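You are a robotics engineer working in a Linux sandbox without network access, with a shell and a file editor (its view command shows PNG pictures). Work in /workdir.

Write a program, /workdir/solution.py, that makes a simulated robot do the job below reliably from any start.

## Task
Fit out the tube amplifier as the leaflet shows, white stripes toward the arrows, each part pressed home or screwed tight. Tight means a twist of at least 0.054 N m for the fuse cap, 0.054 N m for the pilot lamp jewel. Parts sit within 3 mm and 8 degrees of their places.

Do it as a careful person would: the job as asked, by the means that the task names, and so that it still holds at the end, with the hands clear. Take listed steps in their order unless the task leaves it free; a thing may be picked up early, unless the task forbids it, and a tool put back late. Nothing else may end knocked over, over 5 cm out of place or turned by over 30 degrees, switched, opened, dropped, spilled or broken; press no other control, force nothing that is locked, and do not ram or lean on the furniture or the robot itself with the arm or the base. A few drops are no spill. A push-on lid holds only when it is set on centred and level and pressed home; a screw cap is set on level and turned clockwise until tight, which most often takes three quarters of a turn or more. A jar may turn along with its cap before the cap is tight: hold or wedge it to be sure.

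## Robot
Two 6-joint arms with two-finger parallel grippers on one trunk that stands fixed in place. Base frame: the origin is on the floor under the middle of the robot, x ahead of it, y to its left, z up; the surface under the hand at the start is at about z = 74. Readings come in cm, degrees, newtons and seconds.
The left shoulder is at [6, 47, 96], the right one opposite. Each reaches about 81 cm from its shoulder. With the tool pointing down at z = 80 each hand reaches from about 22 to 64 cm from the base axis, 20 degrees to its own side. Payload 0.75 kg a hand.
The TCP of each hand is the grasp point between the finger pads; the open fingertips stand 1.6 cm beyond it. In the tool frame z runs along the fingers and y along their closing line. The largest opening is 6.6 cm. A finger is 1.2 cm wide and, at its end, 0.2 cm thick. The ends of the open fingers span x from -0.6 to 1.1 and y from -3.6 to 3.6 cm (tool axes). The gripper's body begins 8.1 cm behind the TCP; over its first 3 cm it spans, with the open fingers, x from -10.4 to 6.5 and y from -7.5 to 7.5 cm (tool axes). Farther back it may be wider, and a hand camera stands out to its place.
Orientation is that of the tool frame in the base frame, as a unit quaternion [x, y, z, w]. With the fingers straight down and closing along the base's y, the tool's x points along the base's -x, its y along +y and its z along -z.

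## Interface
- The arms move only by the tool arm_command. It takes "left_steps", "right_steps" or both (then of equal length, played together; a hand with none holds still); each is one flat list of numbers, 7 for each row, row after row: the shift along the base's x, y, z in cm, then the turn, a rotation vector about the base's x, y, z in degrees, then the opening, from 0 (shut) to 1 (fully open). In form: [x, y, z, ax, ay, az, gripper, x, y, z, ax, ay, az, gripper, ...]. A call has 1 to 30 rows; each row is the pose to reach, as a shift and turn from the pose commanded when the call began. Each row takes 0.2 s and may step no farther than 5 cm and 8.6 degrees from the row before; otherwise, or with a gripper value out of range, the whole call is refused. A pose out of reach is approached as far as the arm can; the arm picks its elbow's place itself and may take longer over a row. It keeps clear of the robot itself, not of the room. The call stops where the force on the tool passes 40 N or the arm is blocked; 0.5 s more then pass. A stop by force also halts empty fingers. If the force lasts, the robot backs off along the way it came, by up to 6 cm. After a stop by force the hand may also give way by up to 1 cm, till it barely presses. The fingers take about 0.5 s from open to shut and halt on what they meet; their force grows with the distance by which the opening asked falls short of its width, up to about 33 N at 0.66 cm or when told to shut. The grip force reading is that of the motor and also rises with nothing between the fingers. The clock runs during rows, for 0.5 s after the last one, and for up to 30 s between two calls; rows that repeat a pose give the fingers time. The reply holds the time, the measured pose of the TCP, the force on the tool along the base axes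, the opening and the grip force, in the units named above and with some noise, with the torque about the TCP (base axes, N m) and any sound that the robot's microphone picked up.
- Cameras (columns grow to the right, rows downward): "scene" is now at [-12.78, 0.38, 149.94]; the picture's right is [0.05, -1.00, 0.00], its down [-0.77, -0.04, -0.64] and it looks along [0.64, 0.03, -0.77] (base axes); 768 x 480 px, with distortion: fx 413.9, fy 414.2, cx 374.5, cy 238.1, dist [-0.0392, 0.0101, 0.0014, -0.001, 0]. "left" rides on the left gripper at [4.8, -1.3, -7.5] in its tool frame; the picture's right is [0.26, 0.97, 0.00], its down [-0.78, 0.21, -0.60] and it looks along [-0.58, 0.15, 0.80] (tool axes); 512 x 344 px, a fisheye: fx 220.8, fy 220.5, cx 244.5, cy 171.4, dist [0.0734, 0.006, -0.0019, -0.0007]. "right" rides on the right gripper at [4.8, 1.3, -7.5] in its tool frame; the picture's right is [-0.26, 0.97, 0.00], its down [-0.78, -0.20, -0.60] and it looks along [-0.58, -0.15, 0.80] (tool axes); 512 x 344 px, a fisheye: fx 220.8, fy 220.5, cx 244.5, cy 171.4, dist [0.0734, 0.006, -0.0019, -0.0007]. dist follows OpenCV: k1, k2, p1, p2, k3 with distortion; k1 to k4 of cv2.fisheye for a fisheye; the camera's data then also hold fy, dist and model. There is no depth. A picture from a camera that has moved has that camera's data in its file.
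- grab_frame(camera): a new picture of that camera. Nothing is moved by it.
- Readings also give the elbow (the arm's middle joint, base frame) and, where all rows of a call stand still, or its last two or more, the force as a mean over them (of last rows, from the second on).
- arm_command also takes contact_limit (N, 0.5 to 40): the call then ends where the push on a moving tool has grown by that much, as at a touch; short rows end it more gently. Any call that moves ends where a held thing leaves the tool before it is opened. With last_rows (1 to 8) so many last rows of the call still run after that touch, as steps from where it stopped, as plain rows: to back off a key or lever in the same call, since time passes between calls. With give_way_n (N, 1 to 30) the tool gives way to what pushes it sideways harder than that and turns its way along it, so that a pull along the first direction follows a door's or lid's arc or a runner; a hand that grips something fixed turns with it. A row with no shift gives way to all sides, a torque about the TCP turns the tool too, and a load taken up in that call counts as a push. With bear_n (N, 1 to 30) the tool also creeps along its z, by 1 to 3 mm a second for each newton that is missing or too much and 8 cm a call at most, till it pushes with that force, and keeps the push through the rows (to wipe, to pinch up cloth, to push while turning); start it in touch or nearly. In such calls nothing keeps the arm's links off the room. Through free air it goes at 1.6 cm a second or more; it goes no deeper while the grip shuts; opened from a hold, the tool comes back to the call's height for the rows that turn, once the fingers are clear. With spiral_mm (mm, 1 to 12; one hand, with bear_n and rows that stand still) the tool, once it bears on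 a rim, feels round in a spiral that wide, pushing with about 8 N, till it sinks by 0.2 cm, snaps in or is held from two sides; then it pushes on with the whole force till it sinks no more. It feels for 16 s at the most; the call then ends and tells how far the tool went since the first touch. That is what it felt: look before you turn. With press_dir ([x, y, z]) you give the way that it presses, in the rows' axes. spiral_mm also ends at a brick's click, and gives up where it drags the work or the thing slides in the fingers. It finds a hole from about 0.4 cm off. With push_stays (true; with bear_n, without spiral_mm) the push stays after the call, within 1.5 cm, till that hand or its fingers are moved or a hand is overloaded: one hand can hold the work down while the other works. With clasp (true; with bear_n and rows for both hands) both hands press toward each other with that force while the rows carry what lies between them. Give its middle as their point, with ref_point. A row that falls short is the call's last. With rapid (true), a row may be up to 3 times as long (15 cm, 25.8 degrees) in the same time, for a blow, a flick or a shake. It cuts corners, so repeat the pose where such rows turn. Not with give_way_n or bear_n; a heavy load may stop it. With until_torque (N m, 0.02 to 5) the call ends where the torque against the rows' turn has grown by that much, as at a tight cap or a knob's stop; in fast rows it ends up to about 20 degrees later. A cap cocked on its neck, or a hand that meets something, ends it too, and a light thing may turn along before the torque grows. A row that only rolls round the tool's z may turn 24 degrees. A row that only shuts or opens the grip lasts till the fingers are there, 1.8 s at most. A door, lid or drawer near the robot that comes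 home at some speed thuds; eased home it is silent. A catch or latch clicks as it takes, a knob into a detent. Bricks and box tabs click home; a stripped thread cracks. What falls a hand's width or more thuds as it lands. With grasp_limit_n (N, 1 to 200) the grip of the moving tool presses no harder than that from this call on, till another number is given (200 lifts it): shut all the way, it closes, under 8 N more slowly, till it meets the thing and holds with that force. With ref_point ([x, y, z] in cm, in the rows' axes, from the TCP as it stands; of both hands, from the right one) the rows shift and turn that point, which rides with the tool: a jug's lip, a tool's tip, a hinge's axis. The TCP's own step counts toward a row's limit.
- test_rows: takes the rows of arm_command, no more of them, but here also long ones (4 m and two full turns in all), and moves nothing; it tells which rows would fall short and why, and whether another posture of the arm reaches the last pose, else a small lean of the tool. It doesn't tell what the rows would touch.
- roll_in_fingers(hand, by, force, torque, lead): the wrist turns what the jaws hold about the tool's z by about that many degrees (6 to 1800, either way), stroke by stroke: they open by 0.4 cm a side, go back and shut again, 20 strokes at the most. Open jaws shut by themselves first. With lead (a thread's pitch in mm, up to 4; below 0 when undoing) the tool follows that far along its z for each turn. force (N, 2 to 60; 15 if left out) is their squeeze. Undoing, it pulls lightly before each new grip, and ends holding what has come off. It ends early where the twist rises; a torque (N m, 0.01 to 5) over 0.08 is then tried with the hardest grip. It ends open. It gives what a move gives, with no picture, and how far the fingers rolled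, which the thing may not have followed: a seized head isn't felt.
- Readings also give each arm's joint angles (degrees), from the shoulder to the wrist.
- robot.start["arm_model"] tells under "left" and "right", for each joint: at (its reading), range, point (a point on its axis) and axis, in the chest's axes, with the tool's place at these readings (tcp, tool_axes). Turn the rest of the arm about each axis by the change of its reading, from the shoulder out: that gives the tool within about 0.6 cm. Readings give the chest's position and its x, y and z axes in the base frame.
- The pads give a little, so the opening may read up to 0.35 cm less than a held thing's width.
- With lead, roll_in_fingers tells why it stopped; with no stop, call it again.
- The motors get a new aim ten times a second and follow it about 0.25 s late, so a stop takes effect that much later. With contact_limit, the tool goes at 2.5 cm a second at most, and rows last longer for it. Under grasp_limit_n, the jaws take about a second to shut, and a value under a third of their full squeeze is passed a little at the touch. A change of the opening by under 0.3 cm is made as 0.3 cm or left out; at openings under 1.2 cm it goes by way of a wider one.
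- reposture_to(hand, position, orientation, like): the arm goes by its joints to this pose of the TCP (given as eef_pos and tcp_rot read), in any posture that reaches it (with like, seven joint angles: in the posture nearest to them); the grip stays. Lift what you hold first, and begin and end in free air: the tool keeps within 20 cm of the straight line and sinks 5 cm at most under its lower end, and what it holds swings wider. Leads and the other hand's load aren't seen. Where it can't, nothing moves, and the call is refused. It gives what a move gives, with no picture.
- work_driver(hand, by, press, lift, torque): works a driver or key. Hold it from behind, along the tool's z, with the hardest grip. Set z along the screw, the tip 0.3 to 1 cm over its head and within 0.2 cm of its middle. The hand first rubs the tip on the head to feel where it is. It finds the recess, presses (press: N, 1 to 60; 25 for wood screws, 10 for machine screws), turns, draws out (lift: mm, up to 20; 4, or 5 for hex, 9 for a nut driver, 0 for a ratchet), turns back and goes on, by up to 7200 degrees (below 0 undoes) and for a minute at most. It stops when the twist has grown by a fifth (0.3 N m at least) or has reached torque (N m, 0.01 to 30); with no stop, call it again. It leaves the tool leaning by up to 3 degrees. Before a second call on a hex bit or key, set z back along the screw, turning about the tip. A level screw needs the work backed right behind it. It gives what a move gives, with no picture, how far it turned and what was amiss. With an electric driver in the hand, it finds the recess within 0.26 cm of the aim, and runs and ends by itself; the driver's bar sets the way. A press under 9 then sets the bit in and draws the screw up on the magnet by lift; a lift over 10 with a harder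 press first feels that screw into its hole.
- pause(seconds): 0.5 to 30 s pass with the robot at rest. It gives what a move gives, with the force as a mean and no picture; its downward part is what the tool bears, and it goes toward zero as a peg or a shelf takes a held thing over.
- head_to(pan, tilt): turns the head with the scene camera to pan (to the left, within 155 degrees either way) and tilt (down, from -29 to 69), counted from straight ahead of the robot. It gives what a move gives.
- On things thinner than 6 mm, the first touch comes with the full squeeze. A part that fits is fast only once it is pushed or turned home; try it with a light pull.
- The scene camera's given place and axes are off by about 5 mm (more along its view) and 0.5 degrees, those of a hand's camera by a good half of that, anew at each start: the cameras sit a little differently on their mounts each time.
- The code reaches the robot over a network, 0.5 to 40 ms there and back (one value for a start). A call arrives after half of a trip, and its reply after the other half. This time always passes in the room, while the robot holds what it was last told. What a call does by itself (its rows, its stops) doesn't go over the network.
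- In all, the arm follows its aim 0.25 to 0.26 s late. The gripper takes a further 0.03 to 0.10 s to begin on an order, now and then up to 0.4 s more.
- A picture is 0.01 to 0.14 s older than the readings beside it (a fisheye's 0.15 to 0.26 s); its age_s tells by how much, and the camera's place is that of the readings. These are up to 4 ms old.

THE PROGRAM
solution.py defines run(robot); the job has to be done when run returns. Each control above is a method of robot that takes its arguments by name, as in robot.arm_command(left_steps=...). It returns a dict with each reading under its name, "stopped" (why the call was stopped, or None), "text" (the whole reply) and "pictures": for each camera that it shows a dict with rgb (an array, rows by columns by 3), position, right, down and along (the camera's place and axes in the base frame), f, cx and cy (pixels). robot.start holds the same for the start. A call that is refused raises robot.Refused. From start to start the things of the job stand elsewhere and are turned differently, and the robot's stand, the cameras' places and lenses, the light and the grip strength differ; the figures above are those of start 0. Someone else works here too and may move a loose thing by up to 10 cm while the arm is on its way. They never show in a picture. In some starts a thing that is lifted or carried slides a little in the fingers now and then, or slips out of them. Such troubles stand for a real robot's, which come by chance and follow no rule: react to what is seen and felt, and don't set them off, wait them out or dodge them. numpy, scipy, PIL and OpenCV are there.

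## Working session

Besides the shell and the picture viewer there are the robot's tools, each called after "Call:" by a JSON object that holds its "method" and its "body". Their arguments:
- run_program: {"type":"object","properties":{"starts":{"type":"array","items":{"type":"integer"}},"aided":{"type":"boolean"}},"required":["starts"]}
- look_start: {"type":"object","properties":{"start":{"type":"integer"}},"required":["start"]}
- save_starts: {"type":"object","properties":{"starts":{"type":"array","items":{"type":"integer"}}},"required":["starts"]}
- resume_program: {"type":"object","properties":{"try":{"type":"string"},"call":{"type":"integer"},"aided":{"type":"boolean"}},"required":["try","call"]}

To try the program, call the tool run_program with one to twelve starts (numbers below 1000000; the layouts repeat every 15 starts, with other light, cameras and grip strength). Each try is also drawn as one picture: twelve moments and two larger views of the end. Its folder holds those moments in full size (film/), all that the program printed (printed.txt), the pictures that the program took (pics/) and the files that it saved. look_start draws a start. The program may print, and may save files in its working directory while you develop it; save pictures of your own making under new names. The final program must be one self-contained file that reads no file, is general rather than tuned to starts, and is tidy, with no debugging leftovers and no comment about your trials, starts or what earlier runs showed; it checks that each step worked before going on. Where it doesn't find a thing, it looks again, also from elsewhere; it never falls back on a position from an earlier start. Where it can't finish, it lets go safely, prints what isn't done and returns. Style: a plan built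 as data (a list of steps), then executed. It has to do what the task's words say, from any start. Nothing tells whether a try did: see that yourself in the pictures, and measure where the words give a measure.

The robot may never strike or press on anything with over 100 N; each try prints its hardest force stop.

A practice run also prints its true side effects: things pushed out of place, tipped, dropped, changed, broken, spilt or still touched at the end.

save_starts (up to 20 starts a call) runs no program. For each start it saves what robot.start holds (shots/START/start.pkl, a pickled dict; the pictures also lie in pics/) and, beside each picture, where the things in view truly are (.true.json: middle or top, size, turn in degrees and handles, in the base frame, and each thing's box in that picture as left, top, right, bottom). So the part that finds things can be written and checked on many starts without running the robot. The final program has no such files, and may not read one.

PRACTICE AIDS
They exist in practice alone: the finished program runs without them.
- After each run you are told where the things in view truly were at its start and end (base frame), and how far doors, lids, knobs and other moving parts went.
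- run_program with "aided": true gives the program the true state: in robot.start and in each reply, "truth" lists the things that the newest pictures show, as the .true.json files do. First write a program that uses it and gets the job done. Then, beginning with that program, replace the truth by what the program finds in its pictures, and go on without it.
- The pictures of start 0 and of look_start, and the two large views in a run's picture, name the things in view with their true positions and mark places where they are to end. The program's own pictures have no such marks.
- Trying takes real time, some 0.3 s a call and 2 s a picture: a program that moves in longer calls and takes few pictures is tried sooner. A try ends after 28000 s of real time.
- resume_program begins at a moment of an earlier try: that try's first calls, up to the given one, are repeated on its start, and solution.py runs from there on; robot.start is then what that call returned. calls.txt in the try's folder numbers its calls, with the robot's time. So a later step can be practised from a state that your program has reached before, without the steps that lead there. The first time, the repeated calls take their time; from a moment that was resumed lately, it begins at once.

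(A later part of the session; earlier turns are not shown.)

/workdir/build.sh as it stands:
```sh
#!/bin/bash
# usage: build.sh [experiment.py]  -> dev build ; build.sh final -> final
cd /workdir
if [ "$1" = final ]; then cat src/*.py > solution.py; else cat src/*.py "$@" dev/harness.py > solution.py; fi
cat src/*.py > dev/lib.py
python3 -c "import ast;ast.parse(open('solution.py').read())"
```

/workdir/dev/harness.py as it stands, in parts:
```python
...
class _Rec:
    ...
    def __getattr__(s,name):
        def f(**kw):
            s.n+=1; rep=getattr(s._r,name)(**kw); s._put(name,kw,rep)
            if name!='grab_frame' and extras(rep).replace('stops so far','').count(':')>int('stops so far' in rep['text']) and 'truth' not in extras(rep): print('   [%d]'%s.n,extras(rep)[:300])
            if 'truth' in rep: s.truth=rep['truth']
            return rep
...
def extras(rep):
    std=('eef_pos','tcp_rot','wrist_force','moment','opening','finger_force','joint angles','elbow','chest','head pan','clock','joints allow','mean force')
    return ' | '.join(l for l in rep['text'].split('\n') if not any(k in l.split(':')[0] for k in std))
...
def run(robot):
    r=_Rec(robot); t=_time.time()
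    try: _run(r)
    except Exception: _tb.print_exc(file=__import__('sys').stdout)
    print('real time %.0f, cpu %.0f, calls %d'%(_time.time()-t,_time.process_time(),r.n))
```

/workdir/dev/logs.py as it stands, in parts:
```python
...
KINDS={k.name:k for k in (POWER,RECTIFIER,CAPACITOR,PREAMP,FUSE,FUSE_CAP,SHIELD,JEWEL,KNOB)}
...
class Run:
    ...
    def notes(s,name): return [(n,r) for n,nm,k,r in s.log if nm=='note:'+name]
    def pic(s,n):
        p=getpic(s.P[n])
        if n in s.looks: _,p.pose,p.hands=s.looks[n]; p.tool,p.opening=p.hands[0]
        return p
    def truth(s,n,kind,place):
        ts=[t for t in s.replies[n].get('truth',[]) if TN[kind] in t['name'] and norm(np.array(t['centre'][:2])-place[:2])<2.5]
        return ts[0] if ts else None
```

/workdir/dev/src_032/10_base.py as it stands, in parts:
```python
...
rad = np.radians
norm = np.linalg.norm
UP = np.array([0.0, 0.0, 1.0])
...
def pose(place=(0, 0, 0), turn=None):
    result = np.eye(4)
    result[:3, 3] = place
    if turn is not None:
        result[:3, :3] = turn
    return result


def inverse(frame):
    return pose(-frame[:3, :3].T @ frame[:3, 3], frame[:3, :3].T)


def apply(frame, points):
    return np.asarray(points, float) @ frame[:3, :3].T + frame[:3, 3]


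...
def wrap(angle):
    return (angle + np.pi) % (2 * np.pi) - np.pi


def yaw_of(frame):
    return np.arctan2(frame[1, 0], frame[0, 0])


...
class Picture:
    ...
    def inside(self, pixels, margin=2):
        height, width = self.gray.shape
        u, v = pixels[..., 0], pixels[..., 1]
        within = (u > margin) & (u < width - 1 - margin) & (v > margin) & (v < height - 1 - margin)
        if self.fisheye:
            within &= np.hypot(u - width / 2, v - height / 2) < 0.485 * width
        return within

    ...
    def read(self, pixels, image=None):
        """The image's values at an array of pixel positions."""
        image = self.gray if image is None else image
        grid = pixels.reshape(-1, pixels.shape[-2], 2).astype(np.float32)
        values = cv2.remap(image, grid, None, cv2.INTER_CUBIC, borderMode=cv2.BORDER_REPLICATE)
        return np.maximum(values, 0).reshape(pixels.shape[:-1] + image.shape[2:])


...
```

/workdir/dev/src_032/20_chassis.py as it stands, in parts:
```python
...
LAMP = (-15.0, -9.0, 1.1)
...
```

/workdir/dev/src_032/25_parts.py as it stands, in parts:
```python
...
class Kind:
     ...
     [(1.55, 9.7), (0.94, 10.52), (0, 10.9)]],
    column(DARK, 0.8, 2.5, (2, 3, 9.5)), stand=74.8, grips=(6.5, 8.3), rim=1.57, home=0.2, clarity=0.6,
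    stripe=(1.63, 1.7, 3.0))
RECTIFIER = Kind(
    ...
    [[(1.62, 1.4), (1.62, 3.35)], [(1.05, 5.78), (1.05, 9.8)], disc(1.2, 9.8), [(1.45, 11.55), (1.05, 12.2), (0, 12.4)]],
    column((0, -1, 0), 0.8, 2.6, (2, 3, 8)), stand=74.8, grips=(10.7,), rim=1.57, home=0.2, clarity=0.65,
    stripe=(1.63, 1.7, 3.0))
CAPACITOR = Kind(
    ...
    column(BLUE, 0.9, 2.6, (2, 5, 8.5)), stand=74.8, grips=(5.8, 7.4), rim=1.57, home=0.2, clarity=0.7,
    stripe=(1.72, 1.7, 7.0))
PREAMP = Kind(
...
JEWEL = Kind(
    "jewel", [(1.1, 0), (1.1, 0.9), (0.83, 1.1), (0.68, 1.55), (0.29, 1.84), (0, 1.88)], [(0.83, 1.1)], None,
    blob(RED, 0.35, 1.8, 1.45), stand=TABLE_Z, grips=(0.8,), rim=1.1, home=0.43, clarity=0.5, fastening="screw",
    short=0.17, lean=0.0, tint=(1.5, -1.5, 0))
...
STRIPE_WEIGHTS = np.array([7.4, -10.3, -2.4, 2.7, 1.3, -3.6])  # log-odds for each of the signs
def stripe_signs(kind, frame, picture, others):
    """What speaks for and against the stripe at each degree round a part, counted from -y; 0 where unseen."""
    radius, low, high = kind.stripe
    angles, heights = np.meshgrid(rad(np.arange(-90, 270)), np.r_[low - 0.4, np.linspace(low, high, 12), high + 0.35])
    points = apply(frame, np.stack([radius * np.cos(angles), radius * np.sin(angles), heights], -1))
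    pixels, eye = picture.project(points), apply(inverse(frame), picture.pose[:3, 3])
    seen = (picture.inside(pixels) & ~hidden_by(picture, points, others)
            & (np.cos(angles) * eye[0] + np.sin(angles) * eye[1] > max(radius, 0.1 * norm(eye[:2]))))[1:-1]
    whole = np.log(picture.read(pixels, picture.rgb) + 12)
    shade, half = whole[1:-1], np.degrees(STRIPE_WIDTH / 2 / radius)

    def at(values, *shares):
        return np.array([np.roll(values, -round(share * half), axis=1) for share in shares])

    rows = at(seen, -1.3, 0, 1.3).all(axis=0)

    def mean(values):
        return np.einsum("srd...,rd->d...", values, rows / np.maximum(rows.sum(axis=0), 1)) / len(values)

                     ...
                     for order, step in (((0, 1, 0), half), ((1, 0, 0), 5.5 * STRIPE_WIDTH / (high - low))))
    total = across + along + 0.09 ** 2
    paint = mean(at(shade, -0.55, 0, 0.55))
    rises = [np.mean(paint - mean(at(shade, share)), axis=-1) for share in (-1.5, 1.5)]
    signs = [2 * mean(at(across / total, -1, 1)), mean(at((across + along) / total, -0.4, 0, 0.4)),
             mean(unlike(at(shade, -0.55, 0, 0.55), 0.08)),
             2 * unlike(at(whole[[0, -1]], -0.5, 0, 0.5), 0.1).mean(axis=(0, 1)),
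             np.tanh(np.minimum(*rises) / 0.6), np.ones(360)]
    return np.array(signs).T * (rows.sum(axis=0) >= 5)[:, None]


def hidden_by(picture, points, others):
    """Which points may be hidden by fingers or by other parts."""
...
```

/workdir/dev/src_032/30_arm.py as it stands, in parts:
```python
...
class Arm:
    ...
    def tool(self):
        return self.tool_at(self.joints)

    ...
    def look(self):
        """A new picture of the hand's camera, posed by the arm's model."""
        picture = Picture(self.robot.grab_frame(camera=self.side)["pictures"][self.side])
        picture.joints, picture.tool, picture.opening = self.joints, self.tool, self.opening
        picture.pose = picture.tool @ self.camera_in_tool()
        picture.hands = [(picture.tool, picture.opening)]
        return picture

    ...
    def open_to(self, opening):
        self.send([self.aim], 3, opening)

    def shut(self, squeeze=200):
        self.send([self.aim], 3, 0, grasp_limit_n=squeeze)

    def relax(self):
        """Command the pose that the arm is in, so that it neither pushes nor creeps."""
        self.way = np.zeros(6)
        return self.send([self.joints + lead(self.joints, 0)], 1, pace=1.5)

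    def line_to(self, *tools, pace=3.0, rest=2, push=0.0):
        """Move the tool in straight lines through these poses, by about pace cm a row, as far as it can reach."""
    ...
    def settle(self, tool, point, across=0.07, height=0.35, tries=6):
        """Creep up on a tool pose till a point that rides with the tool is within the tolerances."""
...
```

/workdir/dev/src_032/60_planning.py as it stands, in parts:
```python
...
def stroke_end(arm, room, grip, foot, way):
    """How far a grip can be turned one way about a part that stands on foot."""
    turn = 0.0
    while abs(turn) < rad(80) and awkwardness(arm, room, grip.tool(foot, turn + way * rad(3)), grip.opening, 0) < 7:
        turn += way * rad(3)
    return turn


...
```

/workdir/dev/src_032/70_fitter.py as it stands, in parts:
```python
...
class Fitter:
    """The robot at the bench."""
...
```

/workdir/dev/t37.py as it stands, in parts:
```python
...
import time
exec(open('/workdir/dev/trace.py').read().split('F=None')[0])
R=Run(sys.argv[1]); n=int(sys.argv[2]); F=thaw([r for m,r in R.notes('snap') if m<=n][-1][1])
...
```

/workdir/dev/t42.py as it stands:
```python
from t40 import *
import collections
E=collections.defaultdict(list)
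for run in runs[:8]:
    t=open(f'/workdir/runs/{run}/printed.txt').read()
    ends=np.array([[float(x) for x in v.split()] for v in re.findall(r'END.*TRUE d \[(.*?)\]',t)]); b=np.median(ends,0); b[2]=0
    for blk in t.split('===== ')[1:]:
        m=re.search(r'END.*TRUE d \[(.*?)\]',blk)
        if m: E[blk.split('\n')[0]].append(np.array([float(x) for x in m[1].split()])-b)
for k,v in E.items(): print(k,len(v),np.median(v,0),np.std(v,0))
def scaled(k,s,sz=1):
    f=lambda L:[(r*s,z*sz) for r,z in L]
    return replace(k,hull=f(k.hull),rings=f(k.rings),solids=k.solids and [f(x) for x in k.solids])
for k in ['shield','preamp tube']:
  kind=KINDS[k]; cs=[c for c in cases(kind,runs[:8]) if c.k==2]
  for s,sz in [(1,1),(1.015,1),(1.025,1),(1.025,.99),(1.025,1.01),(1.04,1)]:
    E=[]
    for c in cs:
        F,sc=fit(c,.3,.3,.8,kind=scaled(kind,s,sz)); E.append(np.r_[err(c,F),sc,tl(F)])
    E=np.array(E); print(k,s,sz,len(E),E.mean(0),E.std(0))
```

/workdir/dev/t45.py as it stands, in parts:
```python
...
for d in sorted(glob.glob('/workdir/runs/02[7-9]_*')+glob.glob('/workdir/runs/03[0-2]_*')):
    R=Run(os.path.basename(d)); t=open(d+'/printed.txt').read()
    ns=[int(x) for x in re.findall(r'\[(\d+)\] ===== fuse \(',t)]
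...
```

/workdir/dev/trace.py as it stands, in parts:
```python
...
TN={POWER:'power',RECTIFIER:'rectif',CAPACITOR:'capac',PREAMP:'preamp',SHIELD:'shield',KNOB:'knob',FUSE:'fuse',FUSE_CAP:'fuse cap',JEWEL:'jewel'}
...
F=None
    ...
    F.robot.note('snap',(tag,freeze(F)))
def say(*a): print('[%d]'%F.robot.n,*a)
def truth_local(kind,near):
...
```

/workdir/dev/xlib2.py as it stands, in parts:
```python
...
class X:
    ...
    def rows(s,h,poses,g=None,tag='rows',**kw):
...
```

```bash
cd /workdir; python3 - <<'E'
import re
p='dev/trace.py'; s=open(p).read()
s=s.replace("def say(*a): print('[%d]'%F.robot.n,*a)","""import builtins as _bi
_TF=open('trace.txt','w')
def quiet(*a): _bi.print(*a,file=_TF); _TF.flush()
def print(*a,**k): _bi.print(*a,**k); quiet(*a)
def say(*a): quiet('[%d]'%F.robot.n,*a)""")
open(p,'w').write(s)
p='dev/harness.py'; s=open(p).read()
s=s.replace("print('   [%d]'%s.n,extras(rep)[:300])","quiet('   [%d]'%s.n,extras(rep)[:300])").replace("_tb.print_exc(file=__import__('sys').stdout)","print(_tb.format_exc())")
open(p,'w').write(s)
for f in 'sum t40 t42 t45'.split():
    p='dev/%s.py'%f; s=open(p).read()
    print(f,[l for l in s.split('\n') if 'printed.txt' in l])
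E
for d in runs/*; do [ -f $d/printed.txt ] && cp -n $d/printed.txt $d/trace.txt; done; sed -i 's/printed.txt/trace.txt/' dev/sum.py dev/t40.py dev/t42.py dev/t45.py
cat > dev/e31.py <<'E'

def jewel_truth(arm):
    arm.look(); t=[t for t in F.robot.truth if TN[F.loads[arm].part.kind] in t['name']]
    return (t[0]['yaw'],t[0]['centre'][2],t[0]['tilt']) if t else None
def screw_down(self, arm, seat):
    load = self.loads[arm]
    load.grip.heading = yaw_of(arm.tool) + np.pi
    grip, foot, room = load.grip, seat[:3, 3] - 0.5 * load.part.kind.short * UP, self.bench.room(load.part)
    first, last = (stroke_end(arm, room, grip, foot, way) for way in (1, -1))
    start=0.0
    print('lean %.0f'%np.degrees(grip.lean),'truth',jewel_truth(arm))
    send=arm.send
    for squeeze,lim in [(12,0)]*4+[(12,0.06)]*4+[(12,0)]*2+[(12,0.06),(12,0.09),(12,0.12),(16,0.12),(16,0),(16,0.15),(22,0),(22,0.2)]:
        arm.shut(squeeze); before=arm.tool; ff=arm.reply[arm.side+'_finger_force']
        if lim: arm.send=lambda *a,**k: send(*a,**k,until_torque=lim)
        ok=arm.line_to(*[grip.tool(foot, turn) for turn in np.arange(start, last - 0.01, -rad(6))], push=3)
        arm.send=send
        stroke = wrap(yaw_of(before) - yaw_of(arm.tool)); tw=arm.twist; why=arm.reply['stopped']; lag=np.degrees(arm.aim-arm.joints)[5]
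        off=apply(arm.tool,grip.pad)-apply(grip.tool(foot),grip.pad)
        arm.relax(); arm.open_to(grip.opening)
        print(squeeze,lim,'ff',ff,'stroke %.0f twist %.3f lag %.2f'%(np.degrees(stroke),tw,lag),off,(why or '')[:60],jewel_truth(arm))
        arm.line_to(*[grip.tool(foot, turn) for turn in np.arange(first, start - stroke - 0.05, -rad(6))[::-1]])
        arm.settle(grip.tool(foot, first), grip.pad, across=0.1, height=0.12, tries=4)
        start = first
    return True
Fitter.screw_down=screw_down
PLAN=[[(JEWEL,LAMP)]]
E
./build.sh dev/trace.py dev/e31.py
```

```text
sum ["    for l in open(d+'/printed.txt'):"]
t40 ["        R=Run(run); txt=open(f'/workdir/runs/{run}/printed.txt').read()"]
t42 ["    t=open(f'/workdir/runs/{run}/printed.txt').read()"]
t45 ["    R=Run(os.path.basename(d)); t=open(d+'/printed.txt').read()"]
```

Call:
{"method": "run_program", "body": {"starts": [72,67,71], "aided": true}}

```text
start 72: the program ran to its end; ended at 451 s after 181 calls; force stops 0; side effects: none; picture: runs/033_start72/film.png
truly, at the start (base frame, cm): amplifier chassis middle [46.8, -1.3, 80.1], turned -96.0 degrees; power tube middle [58.4, 40.6, 80.2], turned -69.0 degrees; power tube middle [58.5, 34.2, 80.2], turned -124.0 degrees; power tube middle [58.7, 27.8, 80.2], turned -89.0 degrees; power tube middle [52.4, 40.5, 80.2], turned -34.0 degrees; rectifier tube middle [65.6, -33.4, 81.0], turned -123.0 degrees; plug-in capacitor middle [66.6, -26.6, 79.2], turned -68.0 degrees; plug-in capacitor middle [64.7, -39.5, 79.2], turned -148.0 degrees; preamp tube middle [52.5, 34.1, 78.3], turned -109.0 degrees; tube shield middle [37.1, 23.4, 77.1], turned -67.0 degrees; control knob middle [52.1, -26.2, 75.0], turned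 -105.0 degrees; preamp tube middle [52.7, 27.7, 78.3], turned -49.0 degrees; tube shield middle [28.6, 21.1, 77.1], turned -91.0 degrees; control knob middle [38.8, -24.2, 75.0], turned -74.0 degrees; preamp tube middle [47.1, 27.5, 78.3], turned -79.0 degrees; tube shield middle [53.1, 21.2, 77.1], turned -73.0 degrees
truly, at the end (base frame, cm): amplifier chassis middle [46.8, -1.3, 80.1], turned -96.0 degrees; power tube middle [58.4, 40.6, 80.2], turned -69.0 degrees; power tube middle [58.5, 34.2, 80.2], turned -124.0 degrees; power tube middle [58.7, 27.8, 80.2], turned -89.0 degrees; power tube middle [52.4, 40.5, 80.2], turned -34.0 degrees; rectifier tube middle [65.6, -33.4, 81.0], turned -123.0 degrees; plug-in capacitor middle [66.6, -26.6, 79.2], turned -68.0 degrees; plug-in capacitor middle [64.7, -39.5, 79.2], turned -148.0 degrees; preamp tube middle [52.5, 34.1, 78.3], turned -109.0 degrees; tube shield middle [37.1, 23.4, 77.1], turned -67.0 degrees; control knob middle [52.1, -26.2, 75.0], turned -105.0 degrees; preamp tube middle [52.7, 27.7, 78.3], turned -49.0 degrees; tube shield middle [28.6, 21.1, 77.1], turned -91.0 degrees; control knob middle [38.8, -24.2, 75.0], turned -74.0 degrees; preamp tube middle [47.1, 27.5, 78.3], turned -79.0 degrees; tube shield middle [53.1, 21.2, 77.1], turned -73.0 degrees
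lean -12 truth None
12 0 ff 14.3 stroke 78 twist 0.043 lag -0.02 [-0.06 -0.01  0.04]  None
12 0 ff 9.9 stroke 156 twist 0.061 lag 0.28 [-0.04 -0.02 -0.1 ]  None
12 0 ff 9.6 stroke 156 twist 0.038 lag 0.17 [ 0.   -0.08 -0.08]  None
12 0 ff 9.8 stroke 156 twist 0.083 lag 0.36 [ 0.02 -0.09 -0.09]  None
12 0.06 ff 9.6 stroke 156 twist 0.129 lag 0.41 [ 0.03 -0.09 -0.08]  None
12 0.06 ff 9.7 stroke 156 twist 0.150 lag 0.71 [-0.14  0.05 -0.2 ]  None
12 0.06 ff 10.0 stroke 156 twist 0.175 lag 0.56 [-0.15  0.04 -0.23]  None
12 0.06 ff 9.9 stroke 155 twist 0.175 lag 0.61 [-0.08  0.02 -0.18]  None
12 0 ff 9.7 stroke 155 twist 0.172 lag 0.54 [-0.14  0.04 -0.22]  None
12 0 ff 9.2 stroke 155 twist 0.173 lag 0.79 [-0.14  0.06 -0.18]  None
12 0.06 ff 10.0 stroke 156 twist 0.189 lag 0.53 [-0.12  0.07 -0.21]  None
12 0.09 ff 10.0 stroke 156 twist 0.150 lag 0.59 [-0.11  0.05 -0.21]  None
12 0.12 ff 9.7 stroke 155 twist 0.165 lag 0.69 [-0.08  0.03 -0.19]  None
16 0.12 ff 14.1 stroke 155 twist 0.182 lag 0.68 [-0.11  0.03 -0.18]  None
16 0 ff 14.2 stroke 156 twist 0.204 lag 0.55 [-0.14  0.04 -0.19]  None
16 0.15 ff 14.3 stroke 155 twist 0.204 lag 0.70 [-0.08  0.03 -0.19]  None
22 0 ff 19.1 stroke 155 twist 0.285 lag 1.04 [-0.09  0.01 -0.17]  None
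22 0.2 ff 19.5 stroke 155 twist 0.232 lag 0.93 [-0.07 -0.03 -0.19]  None
All parts are fitted.
real time 395, cpu 11, calls 181

start 67: the program ran to its end; ended at 436 s after 184 calls; force stops 0; side effects: none; picture: runs/033_start67/film.png
truly, at the start (base frame, cm): amplifier chassis middle [49.9, -0.5, 80.1], turned -90.0 degrees; power tube middle [64.6, 40.2, 80.2], turned -57.0 degrees; power tube middle [66.0, 33.9, 80.2], turned -112.0 degrees; power tube middle [67.4, 27.7, 80.2], turned -77.0 degrees; power tube middle [58.7, 38.8, 80.2], turned -22.0 degrees; rectifier tube middle [62.0, -35.3, 81.0], turned -110.0 degrees; plug-in capacitor middle [61.4, -28.5, 79.2], turned -55.0 degrees; plug-in capacitor middle [62.5, -41.4, 79.2], turned -135.0 degrees; preamp tube middle [60.2, 32.6, 78.3], turned -97.0 degrees; tube shield middle [38.2, 21.9, 77.1], turned -101.0 degrees; control knob middle [48.1, -22.3, 75.0], turned -109.0 degrees; preamp tube middle [61.6, 26.4, 78.3], turned -37.0 degrees; tube shield middle [39.2, 26.7, 77.1], turned -86.0 degrees; control knob middle [32.8, -19.8, 75.0], turned -81.0 degrees; preamp tube middle [56.1, 25.1, 78.3], turned -67.0 degrees; tube shield middle [46.3, 34.9, 77.1], turned -56.0 degrees
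truly, at the end (base frame, cm): amplifier chassis middle [49.9, -0.5, 80.1], turned -90.0 degrees; power tube middle [64.6, 40.2, 80.2], turned -57.0 degrees; power tube middle [66.0, 33.9, 80.2], turned -112.0 degrees; power tube middle [67.4, 27.7, 80.2], turned -77.0 degrees; power tube middle [58.7, 38.8, 80.2], turned -22.0 degrees; rectifier tube middle [62.0, -35.3, 81.0], turned -110.0 degrees; plug-in capacitor middle [61.4, -28.5, 79.2], turned -55.0 degrees; plug-in capacitor middle [62.5, -41.4, 79.2], turned -135.0 degrees; preamp tube middle [60.2, 32.6, 78.3], turned -97.0 degrees; tube shield middle [38.2, 21.9, 77.1], turned -101.0 degrees; control knob middle [48.1, -22.3, 75.0], turned -109.0 degrees; preamp tube middle [61.6, 26.4, 78.3], turned -37.0 degrees; tube shield middle [39.2, 26.7, 77.1], turned -86.0 degrees; control knob middle [32.8, -19.8, 75.0], turned -81.0 degrees; preamp tube middle [56.1, 25.1, 78.3], turned -67.0 degrees; tube shield middle [46.3, 34.9, 77.1], turned -56.0 degrees
lean 0 truth None
12 0 ff 14.4 stroke 78 twist 0.019 lag 0.32 [-0.03  0.02  0.1 ]  None
12 0 ff 10.0 stroke 138 twist 0.096 lag 0.33 [ 0.04 -0.03 -0.07]  None
12 0 ff 10.0 stroke 138 twist 0.006 lag 0.01 [-0.    0.01  0.06]  None
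12 0 ff 10.1 stroke 138 twist 0.095 lag 0.10 [ 0.06 -0.02 -0.07]  None
12 0.06 ff 10.2 stroke 138 twist 0.026 lag 0.22 [ 0.1  -0.03 -0.07]  None
12 0.06 ff 9.9 stroke 138 twist 0.121 lag 0.50 [-0.15  0.1  -0.01]  None
12 0.06 ff 9.8 stroke 137 twist 0.101 lag 0.57 [-0.    0.03  0.14]  None
12 0.06 ff 10.0 stroke 138 twist 0.148 lag 0.53 [-0.03  0.03  0.13]  None
12 0 ff 9.7 stroke 138 twist 0.067 lag 0.27 [ 0.04 -0.03  0.09]  None
12 0 ff 9.9 stroke 138 twist 0.099 lag 0.58 [-0.    0.02  0.06]  None
12 0.06 ff 9.6 stroke 138 twist 0.151 lag 0.18 [-0.19  0.14  0.02]  None
12 0.09 ff 9.8 stroke 138 twist 0.102 lag 0.41 [-0.04  0.05  0.08]  None
12 0.12 ff 9.6 stroke 137 twist 0.196 lag 1.11 [-0.04  0.04  0.03]  None
16 0.12 ff 15.1 stroke 137 twist 0.154 lag 1.01 [-0.14  0.11 -0.04]  None
16 0 ff 14.1 stroke 137 twist 0.300 lag 1.06 [-0.    0.    0.11]  None
16 0.15 ff 14.3 stroke 137 twist 0.187 lag 1.07 [-0.01  0.02  0.03]  None
22 0 ff 19.2 stroke 137 twist 0.297 lag 1.39 [-0.09  0.07  0.06]  None
22 0.2 ff 19.9 stroke 137 twist 0.226 lag 0.66 [-0.01  0.02  0.14]  None
All parts are fitted.
real time 369, cpu 11, calls 184

start 71: the program ran to its end; ended at 435 s after 183 calls; force stops 0; side effects: none; picture: runs/033_start71/film.png
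truly, at the start (base frame, cm): amplifier chassis middle [55.0, -2.0, 80.1], turned -91.0 degrees; power tube middle [62.1, 37.1, 80.2], turned -76.0 degrees; power tube middle [61.4, 30.7, 80.2], turned -131.0 degrees; power tube middle [60.8, 24.4, 80.2], turned -96.0 degrees; power tube middle [56.1, 37.7, 80.2], turned -41.0 degrees; rectifier tube middle [59.1, -36.2, 81.0], turned -107.0 degrees; plug-in capacitor middle [58.2, -29.4, 79.2], turned -52.0 degrees; plug-in capacitor middle [59.9, -42.3, 79.2], turned -132.0 degrees; preamp tube middle [55.5, 31.3, 78.3], turned -116.0 degrees; tube shield middle [33.4, 16.8, 77.1], turned -115.0 degrees; control knob middle [34.0, -24.1, 75.0], turned -55.0 degrees; preamp tube middle [54.8, 25.0, 78.3], turned -56.0 degrees; tube shield middle [34.1, 29.9, 77.1], turned -77.0 degrees; control knob middle [27.3, -20.1, 75.0], turned -103.0 degrees; preamp tube middle [49.2, 25.5, 78.3], turned -86.0 degrees; tube shield middle [32.0, 22.4, 77.1], turned -75.0 degrees
truly, at the end (base frame, cm): amplifier chassis middle [55.0, -2.0, 80.1], turned -91.0 degrees; power tube middle [62.1, 37.1, 80.2], turned -76.0 degrees; power tube middle [61.4, 30.7, 80.2], turned -131.0 degrees; power tube middle [60.8, 24.4, 80.2], turned -96.0 degrees; power tube middle [56.1, 37.7, 80.2], turned -41.0 degrees; rectifier tube middle [59.1, -36.2, 81.0], turned -107.0 degrees; plug-in capacitor middle [58.2, -29.4, 79.2], turned -52.0 degrees; plug-in capacitor middle [59.9, -42.3, 79.2], turned -132.0 degrees; preamp tube middle [55.5, 31.3, 78.3], turned -116.0 degrees; tube shield middle [33.4, 16.8, 77.1], turned -115.0 degrees; control knob middle [34.0, -24.1, 75.0], turned -55.0 degrees; preamp tube middle [54.8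, 25.0, 78.3], turned -56.0 degrees; tube shield middle [34.1, 29.9, 77.1], turned -77.0 degrees; control knob middle [27.3, -20.1, 75.0], turned -103.0 degrees; preamp tube middle [49.2, 25.5, 78.3], turned -86.0 degrees; tube shield middle [32.0, 22.4, 77.1], turned -75.0 degrees
lean -6 truth None
12 0 ff 14.5 stroke 78 twist -0.028 lag 0.39 [-0.3  -0.15 -0.03]  None
12 0 ff 9.6 stroke 162 twist -0.012 lag 0.25 [ 0.07  0.03 -0.09]  None
12 0 ff 9.6 stroke 162 twist 0.027 lag 0.48 [-0.05  0.   -0.01]  None
12 0 ff 9.7 stroke 162 twist 0.052 lag 0.15 [-0.04  0.01 -0.04]  None
12 0.06 ff 9.6 stroke 162 twist 0.122 lag 0.35 [ 0.   -0.   -0.03]  None
12 0.06 ff 9.3 stroke 161 twist 0.130 lag 0.67 [ 0.64  0.27 -0.2 ]  None
12 0.06 ff 10.1 stroke 162 twist 0.175 lag 0.48 [ 0.75  0.32 -0.26]  None
12 0.06 ff 10.3 stroke 161 twist 0.156 lag 0.87 [ 0.95  0.42 -0.18]  None
12 0 ff 9.6 stroke 162 twist 0.064 lag 0.50 [ 0.75  0.31 -0.2 ]  None
12 0 ff 10.1 stroke 161 twist 0.141 lag 0.65 [ 0.75  0.34 -0.18]  None
12 0.06 ff 10.1 stroke 162 twist -0.002 lag -0.02 [ 0.01 -0.02 -0.25]  None
12 0.09 ff 9.8 stroke 161 twist 0.082 lag 0.89 [ 0.64  0.29 -0.21]  None
12 0.12 ff 9.7 stroke 162 twist 0.149 lag 0.55 [ 0.72  0.31 -0.24]  None
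16 0.12 ff 15.1 stroke 162 twist 0.103 lag 0.67 [ 0.75  0.32 -0.19]  None
16 0 ff 15.1 stroke 161 twist 0.084 lag 0.52 [ 0.73  0.3  -0.21]  None
16 0.15 ff 15.9 stroke 161 twist 0.118 lag 0.60 [ 1.05  0.47 -0.24]  None
22 0 ff 20.0 stroke 161 twist 0.190 lag 0.46 [ 0.73  0.33 -0.15]  None
22 0.2 ff 19.0 stroke 161 twist 0.150 lag 0.92 [ 0.73  0.3  -0.26]  None
All parts are fitted.
real time 371, cpu 11, calls 183
```

```bash
cd /workdir; cat dev/t25.py; python3 - <<'E'
import re,glob
for d in sorted(glob.glob('/workdir/runs/03[2]*')+glob.glob('/workdir/runs/027*')):
    t=open(d+'/trace.txt').read(); out=[]
    for b in re.split(r'(?=\[\d+\] =====)',t)[1:]:
        k=b.split()[2][:3]
        if k not in('pow','rec','cap','pre'): continue
        ch=re.findall(r'sure (\S+) views (\d+)',b); st=re.findall(r'stripe (\S+) turn (\S+) sure (\S+)',b); tr=re.findall(r' view .* at .* yaw (\S+) tilt .*TRUE d .* yaw (\S+)',b); e=re.findall(r'END.*yaw (\S+)',b)
        if ch and st: out.append('%s s%.0f t%s>%s'%(k,float(ch[-1][0]),','.join(s[1] for s in st[:4]),tr[-1][1] if tr else '?')+('/'+e[0] if e else ''))
    print(d[-11:],' | '.join(out))
E
```

```text
from ds import *
import pickle
from scipy.optimize import minimize
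def train(D,cols,show=True):
    X=np.array([d.X[:,cols] for d in D]); a=np.arange(360); true=np.array([d.true for d in D]); T=abs((a-true[:,None]+180)%360-180)<=4
    def loss(w):
        E=np.exp(np.clip(X@w,-30,30)); return -np.mean(np.log(0.01/360+(E*T).sum(1)/9/E.sum(1)))+2e-4*w@w
    r=minimize(loss,np.zeros(len(cols))); report(D,np.eye(D[0].X.shape[1])[:,cols]@r.x,r.fun); return r.x
def report(D,w,l=0):
    s=np.array([d.X@w for d in D]); true=np.array([d.true for d in D]); top=s.max(1); err=(s.argmax(1)-true+180)%360-180; good=abs(err)<8
    vis=np.array([d.X[(round(d.true)+np.arange(-3,4))%360,-1].all() for d in D])
    print('loss %.3f'%l,w.round(1),'vis',vis.sum(),'top1',(good&vis).sum(),'true pct',np.percentile(top[good],[10,25,50,75]).round(1),'false',np.sort(top[~good])[-4:].round(1),'err %.1f sd %.1f'%(err[good].mean(),err[good].std()))
if __name__=='__main__':
    D=stripe_data(sys.argv[1:] or ['022_start45','022_start49','022_start55','022_start54'],[PREAMP,POWER,RECTIFIER,CAPACITOR])
    for d in D: d.X=stripe_signs(d.kind,d.frame,d.pic,d.others); d.true=np.degrees(wrap(d.yaw-yaw_of(d.frame))); d.pic=None; d.kind=d.kind.name; d.others=None
    pickle.dump(D,open('/tmp/D3.pkl','wb'))
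    for sel in (['preamp tube'],['power tube'],['rectifier'],['capacitor'],['power tube','rectifier','capacitor']):
        E=[d for d in D if d.kind in sel]; print(sel,len(E)); train(E,[0,1,2,3,5]); train(E,[0,1,2,3,4,5]); train(E,[4,5])
    w=train(D,[0,1,2,3,4,5])
    for k in ('preamp tube','power tube','rectifier','capacitor'): report([d for d in D if d.kind==k],w)
027_start60 pow s24 t-80,-135,0,0>4/3 | pow s18 t0,0>0/0 | pow s14 t0,0>0/0 | pow s14 t-0,-1>1/3 | rec s13 t-112,1,-1,-1>-1/-1 | cap s14 t-55,-137,-1,0>1/1 | cap s12 t1,0>0/-1 | pre s10 t-118,-61,180,-1>0/1 | pre s14 t0,0>0/0 | pre s16 t0,0>-1/-1
027_start61 pow s25 t-142,25,-139,1>0/-1 | pow s13 t1,0>0/0 | pow s32 t0,1>1/1 | pow s45 t0,0>0/0 | rec s14 t-122,1,0,1>3/2 | cap s15 t-65,-145,0,0>0/1 | cap s11 t0,0>-1/0 | pre s16 t-109,-171,-140,0>1/1 | pre s12 t0,0>1/1 | pre s20 t0,-0>0/0
027_start62 pow s12 t-91,-147,164,-55>0/-1 | pow s25 t1,0>0/0 | pow s12 t0,0>0/0 | pow s10 t-1,0>4/5 | rec s16 t-128,2,0,0>3/4 | cap s16 t-69,-150,-1,0>0/1 | cap s12 t1,0>-1/0 | pre s16 t-130,-71,0,-1>0/1 | pre s17 t0,0>1/1 | pre s12 t0,0>0/-2
027_start63 pow s23 t-74,-129,0,0>0/1 | pow s14 t-1,0,0,0>-2/-2 | pow s64 t1,0>1/1 | rec s15 t-122,1,0,0>1/0 | cap s15 t-64,-145,0,0>0/1 | cap s11 t-1,0>0/0 | pre s15 t-113,-75,163,0>0/0 | pre s10 t0,0>0/1 | pre s24 t0,1>-1/-1
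027_start64 pow s19 t-88,-143,0,0>0/1 | pow s13 t1,0>-2/-2 | pow s11 t1,0>0/0 | pow s9 t0,0>2/1 | rec s15 t-109,1,-1,0>0/0 | cap s9 t-52,-131,-1,-3>1/0 | cap s9 t0,0>0/-2 | pre s20 t-126,-69,0,0>1/1 | pre s19 t0,-1>-1/-1 | pre s11 t0,-1>0/2
027_start65 pow s16 t-48,-106,-67,-173>-1/-1 | pow s14 t0,0>0/0 | pow s21 t0,0>0/0 | pow s32 t0,0>1/-1 | rec s15 t-109,0,-1,14>13/-1 | cap s12 t-52,-78,-1,-56>-1/-1 | cap s11 t0,0>-1/1 | pre s10 t-75,-178,0,-41>1/1 | pre s18 t-1,0>0/0 | pre s12 t-1,1>1/-1
027_start69 pow s25 t-53,-162,-84,169>-1/0 | pow s21 t1,1>-1/-2 | pow s12 t0,0>-1/-1 | pow s33 t0,0>-1/-1 | rec s11 t-105,1,0,0>0/0 | cap s14 t-47,-73,-2,-56>-40 | cap s9 t0,0>-2/-1 | cap s15 t0,0>0/-1 | pre s17 t-98,-134,0,0>1/0 | pre s10 t-0,0>-1/-1 | pre s17 t0,0>-1/-2
027_start70 pow s28 t-59,-166,175,0>0/-1 | pow s17 t1,1>0/-1 | pow s13 t1,0>0/0 | pow s25 t0,0>0/0 | rec s11 t-109,0,-1,0>2/2 | cap s14 t-52,-75,-1,-59>0/-1 | cap s11 t0,-1>-1/0 | pre s17 t-103,-136,-1,28>1/0 | pre s10 t-0,0>2/3 | pre s10 t-1,0>1/0
032_start66 pow s24 t0,1>0/0 | pow s12 t0,1>0/-1 | pow s31 t1,0>0/0 | pow s19 t0,0>-1/0 | rec s15 t0,0,0>1/0 | cap s13 t0,0>0/-1 | cap s12 t-1,0>-1/-2 | pre s12 t-1,-0>0/-1 | pre s17 t0,0>0/0 | pre s20 t0,0>0/0
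032_start67 pow s20 t1,1>1/0 | pow s9 t0,2>2/0 | pow s20 t1,0>-1/0 | pow s14 t0,0>0/0 | rec s11 t1,-0,0>0/0 | cap s14 t-0,0>0/0 | cap s12 t-1,0>-1/-1 | pre s18 t0,0>-1 | pre s12 t-1,-1>0/0 | pre s18 t0,0>154/154
032_start68 pow s10 t2,1>0/-1 | pow s19 t-1,-1,-1>-6/-5 | pow s13 t0,-1>-1/-1 | pow s13 t-0,-0>1/2 | rec s15 t0,0>0/0 | cap s15 t0,0>0/-1 | cap s12 t-0,-1>-5/-5 | pre s15 t1,0>-2/-2 | pre s14 t0,0>0/1 | pre s11 t1,0>0/-1
032_start71 pow s16 t2,0>-1/-1 | pow s12 t1,0,1,0>-7 | rec s12 t0,0>0/0 | cap s12 t0,0>0/-1 | cap s13 t1,0>2/3 | pre s16 t0,0>0/3 | pre s11 t-1,0>0/0 | pre s16 t0,0>0/0
032_start72 pow s16 t1,0>0/0 | pow s10 t1,1>-1/-1 | pow s17 t0,1>0/0 | pow s17 t0,0>-1/0 | rec s12 t1,0>1/2 | cap s16 t-0,-1>0/0 | cap s12 t0,0>-1/-1 | pre s14 t0,0>1/1 | pre s13 t0,0>1/1 | pre s10 t-1,1>1/0
032_start73 pow s10 t0,1>-1/-1 | pow s9 t1,0>-1/-1 | pow s13 t1,1>3/2 | pow s24 t0,1>0/-1 | rec s12 t0,0>2/1 | cap s14 t0,0>0/-1 | cap s10 t0,0>-1/-1 | pre s13 t-1,0>2/2 | pre s22 t0,0>0/0 | pre s12 t1,0>0/-1
032_start74 rec s1 t0,-1,0,0>-23 | cap s39 t0,0>-1/-2 | pre s11 t-1,-1>-1/0 | pre s28 t0,-1>0/1 | pre s3 t-0,-0,-107>-106/2
032_start77 pow s18 t1,0>0/0 | pow s12 t1,0>0/0 | pow s10 t0,0>0/0 | pow s9 t0,23,-1,0>-59 | pow s14 t0,0,0>0/0 | rec s10 t0,0>0/0 | cap s12 t0,0,0,0>0/0 | cap s13 t0,0>0/-1 | pre s11 t0,0>-1/0 | pre s19 t-1,0>0/0 | pre s10 t0,0>0/1
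```

```bash
cd /workdir; cat > dev/t49.py <<'E'
from logs import *
out=[]
for run in sorted(os.listdir('/workdir/runs')):
    if run[:3] not in('027','032') or run=='032_start74': continue
    R=Run(run)
    for n,(kn,frame,r,others) in R.notes('stripe'):
        kind=KINDS[kn]; t=R.truth(n,kind,frame[:3,3])
        if t is None or n not in R.looks or t['tilt']>5: continue
        p=R.pic(n); oth=[NS(kind=KINDS[k],frame=f) for k,f in others]
        true=np.degrees(wrap(rad(t['yaw'])-yaw_of(frame)))
        s=stripe_signs(kind,frame,p,oth)@STRIPE_WEIGHTS
        eye=apply(inverse(frame),p.pose[:3,3]); ang=np.degrees(wrap(rad(true-90)-np.arctan2(eye[1],eye[0])))
        out.append(dict(run=run,n=n,kind=kn,s=s,true=true,ang=ang,dist=norm(eye[:2]),z=eye[2],inhand=frame[2,3]>kind.stand+0.5,place=frame[:3,3],frame=frame,eye=eye))
pickle.dump(out,open('/tmp/S49.pkl','wb')); print(len(out))
E
time python3 dev/t49.py; cat > dev/t50.py <<'E'
from logs import *
D=pickle.load(open('/tmp/S49.pkl','rb'))
for d in D:
    o=gaussian_filter(np.maximum(maximum_filter1d(d['s'],5,mode='wrap'),-3),1.5,mode='wrap'); near=round(d['true'])+np.arange(-14,15); v=o[near%360]
    k=near[np.argmax(v)]+np.arange(-9,10); d['e']=np.average(k,weights=np.exp(o[k%360]/3))-d['true']; d['v']=v.max()
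for hand in (False,True):
  for kinds in (('power tube',),('rectifier','capacitor'),('preamp tube',)):
    for lo,hi in ((0,25),(25,45),(45,60),(60,75),(75,95)):
        E=[d for d in D if d['inhand']==hand and d['kind'] in kinds and lo<=abs(d['ang'])<hi]
        G=[d for d in E if d['v']>3]
        if G: e=np.array([d['e']*np.sign(d['ang']) for d in G]); print('hand' if hand else 'insp',kinds[0][:4],lo,hi,'n',len(E),len(G),'v %.1f'%np.median([d['v'] for d in G]),'bias %.1f sd %.1f max %.1f'%(e.mean(),e.std(),abs(e).max()))
E
python3 dev/t50.py
```

```text
1254
insp powe 0 25 n 223 168 v 10.3 bias 0.2 sd 3.0 max 18.0
insp powe 25 45 n 90 65 v 8.8 bias 1.6 sd 3.1 max 16.7
insp powe 45 60 n 52 27 v 5.5 bias -1.1 sd 7.9 max 16.1
insp powe 60 75 n 48 17 v 3.6 bias -12.4 sd 5.3 max 17.1
insp powe 75 95 n 43 5 v 3.5 bias -14.2 sd 0.9 max 15.4
insp rect 0 25 n 79 75 v 9.9 bias 0.3 sd 0.9 max 2.4
insp rect 25 45 n 17 17 v 8.8 bias 1.9 sd 1.0 max 3.8
insp rect 45 60 n 1 1 v 3.3 bias 9.3 sd 0.0 max 9.3
insp prea 0 25 n 110 103 v 5.7 bias -0.3 sd 0.7 max 1.8
insp prea 25 45 n 62 41 v 5.3 bias -0.4 sd 1.5 max 3.8
insp prea 45 60 n 46 14 v 4.4 bias -0.4 sd 1.4 max 2.7
insp prea 60 75 n 48 8 v 3.9 bias -4.4 sd 5.6 max 17.3
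insp prea 75 95 n 60 1 v 3.1 bias -12.9 sd 0.0 max 12.9
hand powe 0 25 n 35 35 v 12.3 bias 0.5 sd 0.7 max 2.5
hand powe 25 45 n 63 63 v 12.3 bias 1.9 sd 2.3 max 12.8
hand powe 45 60 n 16 16 v 7.4 bias 3.9 sd 0.9 max 5.3
hand powe 60 75 n 14 6 v 3.6 bias -12.3 sd 7.7 max 16.6
hand rect 0 25 n 47 45 v 11.5 bias 0.5 sd 0.7 max 1.9
hand rect 25 45 n 47 47 v 9.5 bias 0.7 sd 1.1 max 4.2
hand rect 45 60 n 4 4 v 7.5 bias 2.6 sd 1.1 max 4.4
hand prea 0 25 n 70 69 v 8.4 bias 0.0 sd 1.4 max 4.1
hand prea 25 45 n 18 18 v 9.6 bias -0.6 sd 1.5 max 4.0
real	0m37.537s
user	0m36.692s
sys	0m0.474s
```

```bash
cd /workdir; cat >> dev/t50.py <<'E'
print()
for d in D:
    if abs(d['ang'])<50 and d['v']>3 and abs(d['e'])>4.5: print(d['run'],d['n'],d['kind'][:4],'hand' if d['inhand'] else '','ang %.0f dist %.0f z %.0f v %.1f e %.1f'%(d['ang'],d['dist'],d['z'],d['v'],d['e']))
for k in ('rectifier','capacitor'):
    G=[d for d in D if d['kind']==k and d['v']>3 and 22<abs(d['ang'])<55]; print(k,len(G),np.mean([d['e']*np.sign(d['ang']) for d in G]),np.mean([abs(d['ang']) for d in G]))
E
python3 dev/t50.py | tail -42
```

```text
insp powe 0 25 n 223 168 v 10.3 bias 0.2 sd 3.0 max 18.0
insp powe 25 45 n 90 65 v 8.8 bias 1.6 sd 3.1 max 16.7
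insp powe 45 60 n 52 27 v 5.5 bias -1.1 sd 7.9 max 16.1
insp powe 60 75 n 48 17 v 3.6 bias -12.4 sd 5.3 max 17.1
insp powe 75 95 n 43 5 v 3.5 bias -14.2 sd 0.9 max 15.4
insp rect 0 25 n 79 75 v 9.9 bias 0.3 sd 0.9 max 2.4
insp rect 25 45 n 17 17 v 8.8 bias 1.9 sd 1.0 max 3.8
insp rect 45 60 n 1 1 v 3.3 bias 9.3 sd 0.0 max 9.3
insp prea 0 25 n 110 103 v 5.7 bias -0.3 sd 0.7 max 1.8
insp prea 25 45 n 62 41 v 5.3 bias -0.4 sd 1.5 max 3.8
insp prea 45 60 n 46 14 v 4.4 bias -0.4 sd 1.4 max 2.7
insp prea 60 75 n 48 8 v 3.9 bias -4.4 sd 5.6 max 17.3
insp prea 75 95 n 60 1 v 3.1 bias -12.9 sd 0.0 max 12.9
hand powe 0 25 n 35 35 v 12.3 bias 0.5 sd 0.7 max 2.5
hand powe 25 45 n 63 63 v 12.3 bias 1.9 sd 2.3 max 12.8
hand powe 45 60 n 16 16 v 7.4 bias 3.9 sd 0.9 max 5.3
hand powe 60 75 n 14 6 v 3.6 bias -12.3 sd 7.7 max 16.6
hand rect 0 25 n 47 45 v 11.5 bias 0.5 sd 0.7 max 1.9
hand rect 25 45 n 47 47 v 9.5 bias 0.7 sd 1.1 max 4.2
hand rect 45 60 n 4 4 v 7.5 bias 2.6 sd 1.1 max 4.4
hand prea 0 25 n 70 69 v 8.4 bias 0.0 sd 1.4 max 4.1
hand prea 25 45 n 18 18 v 9.6 bias -0.6 sd 1.5 max 4.0

027_start61 74 powe  ang -14 dist 12 z 9 v 5.2 e 16.3
027_start64 49 powe  ang 45 dist 19 z 11 v 5.9 e 6.0
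027_start65 45 powe  ang 21 dist 15 z 18 v 4.7 e -14.9
027_start65 51 powe  ang -28 dist 11 z 9 v 4.1 e -16.7
027_start69 45 powe  ang 47 dist 9 z 16 v 3.3 e 5.4
027_start70 49 powe  ang 19 dist 12 z 14 v 3.2 e -17.1
032_start66 44 powe  ang 42 dist 18 z 16 v 3.7 e -15.3
032_start66 48 powe  ang -1 dist 5 z 16 v 3.3 e 18.0
032_start66 104 powe hand ang 37 dist 7 z 12 v 9.4 e 4.7
032_start67 54 powe  ang 3 dist 12 z 12 v 6.0 e 15.2
032_start68 72 powe hand ang 34 dist 9 z 13 v 9.8 e 5.4
032_start68 107 powe hand ang 36 dist 7 z 13 v 10.8 e 4.6
032_start71 172 powe hand ang 39 dist 9 z 11 v 10.3 e -12.8
032_start72 102 powe hand ang 35 dist 8 z 14 v 8.4 e 5.3
032_start73 178 powe hand ang 46 dist 7 z 15 v 7.2 e 4.9
rectifier 31 1.5720304959348201 29.563048987930806
capacitor 53 0.8337767654235247 32.368837216081495
```

```bash
cd /workdir; python3 - <<'E'
p='src/25_parts.py'; s=open(p).read()
s=s.replace("clarity=0.6,\n    stripe=(1.63, 1.7, 3.0))","clarity=0.6,\n    stripe=(1.71, 1.7, 3.0))").replace("clarity=0.65,\n    stripe=(1.63, 1.7, 3.0))","clarity=0.65,\n    stripe=(1.7, 1.7, 3.0))").replace("stripe=(1.72, 1.7, 7.0)","stripe=(1.76, 1.7, 7.0)")
old=s[s.index("    seen = (picture.inside(pixels) & ~hidden_by(picture, points, others)\n            & (np.cos(angles)"):s.index("    whole = np.log(picture.read")]
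s=s.replace(old,"""    seen = (picture.inside(pixels) & ~hidden_by(picture, points, others))[1:-1]
    sight = eye[:2] - radius * np.c_[np.cos(angles[0]), np.sin(angles[0])]
    facing = np.interp(abs(wrap(np.arctan2(sight[:, 1], sight[:, 0]) - angles[0])), rad([48, 64]), [1, 0])
""")
s=s.replace("return np.array(signs).T * (rows.sum(axis=0) >= 5)[:, None]","return np.array(signs).T * (facing * (rows.sum(axis=0) >= 5))[:, None]")
open(p,'w').write(s)
E
./build.sh dev/trace.py; python3 dev/t49.py; python3 dev/t50.py
```

```text
1254
insp powe 0 25 n 223 168 v 10.1 bias -0.5 sd 2.7 max 17.3
insp powe 25 45 n 90 63 v 8.6 bias -0.4 sd 2.1 max 14.2
insp powe 45 60 n 52 15 v 4.8 bias -3.7 sd 4.5 max 15.4
insp rect 0 25 n 79 75 v 9.8 bias -0.1 sd 0.9 max 2.4
insp rect 25 45 n 17 17 v 8.6 bias 0.4 sd 0.8 max 1.7
insp prea 0 25 n 110 103 v 5.7 bias -0.3 sd 0.7 max 1.8
insp prea 25 45 n 62 40 v 5.3 bias -0.5 sd 1.4 max 3.8
insp prea 45 60 n 46 6 v 3.4 bias -1.9 sd 0.8 max 3.1
hand powe 0 25 n 35 35 v 11.7 bias -0.4 sd 0.9 max 2.5
hand powe 25 45 n 63 63 v 11.4 bias -0.9 sd 2.0 max 14.3
hand powe 45 60 n 16 3 v 5.8 bias -2.0 sd 0.2 max 2.1
hand rect 0 25 n 47 45 v 10.9 bias -0.1 sd 0.6 max 1.8
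hand rect 25 45 n 47 47 v 9.0 bias -0.7 sd 0.9 max 2.9
hand rect 45 60 n 4 1 v 3.5 bias -14.7 sd 0.0 max 14.7
hand prea 0 25 n 70 69 v 8.4 bias 0.0 sd 1.4 max 4.1
hand prea 25 45 n 18 18 v 9.6 bias -0.6 sd 1.5 max 4.0

027_start61 74 powe  ang -14 dist 12 z 9 v 4.3 e 16.3
027_start65 45 powe  ang 21 dist 15 z 18 v 4.7 e -15.4
027_start65 51 powe  ang -28 dist 11 z 9 v 3.9 e -14.2
027_start69 45 powe  ang 16 dist 14 z 16 v 4.2 e -11.5
027_start69 51 powe  ang 12 dist 14 z 10 v 3.3 e -17.3
032_start67 50 powe  ang 33 dist 21 z 11 v 7.1 e -5.4
032_start67 54 powe  ang 3 dist 12 z 12 v 6.0 e 14.4
032_start71 172 powe hand ang 39 dist 9 z 11 v 10.0 e -14.3
032_start72 229 capa hand ang -49 dist 7 z 14 v 3.5 e 14.7
rectifier 31 -0.25399268639998646 29.563048987930806
capacitor 50 -0.708229478227974 31.283867074665906
```

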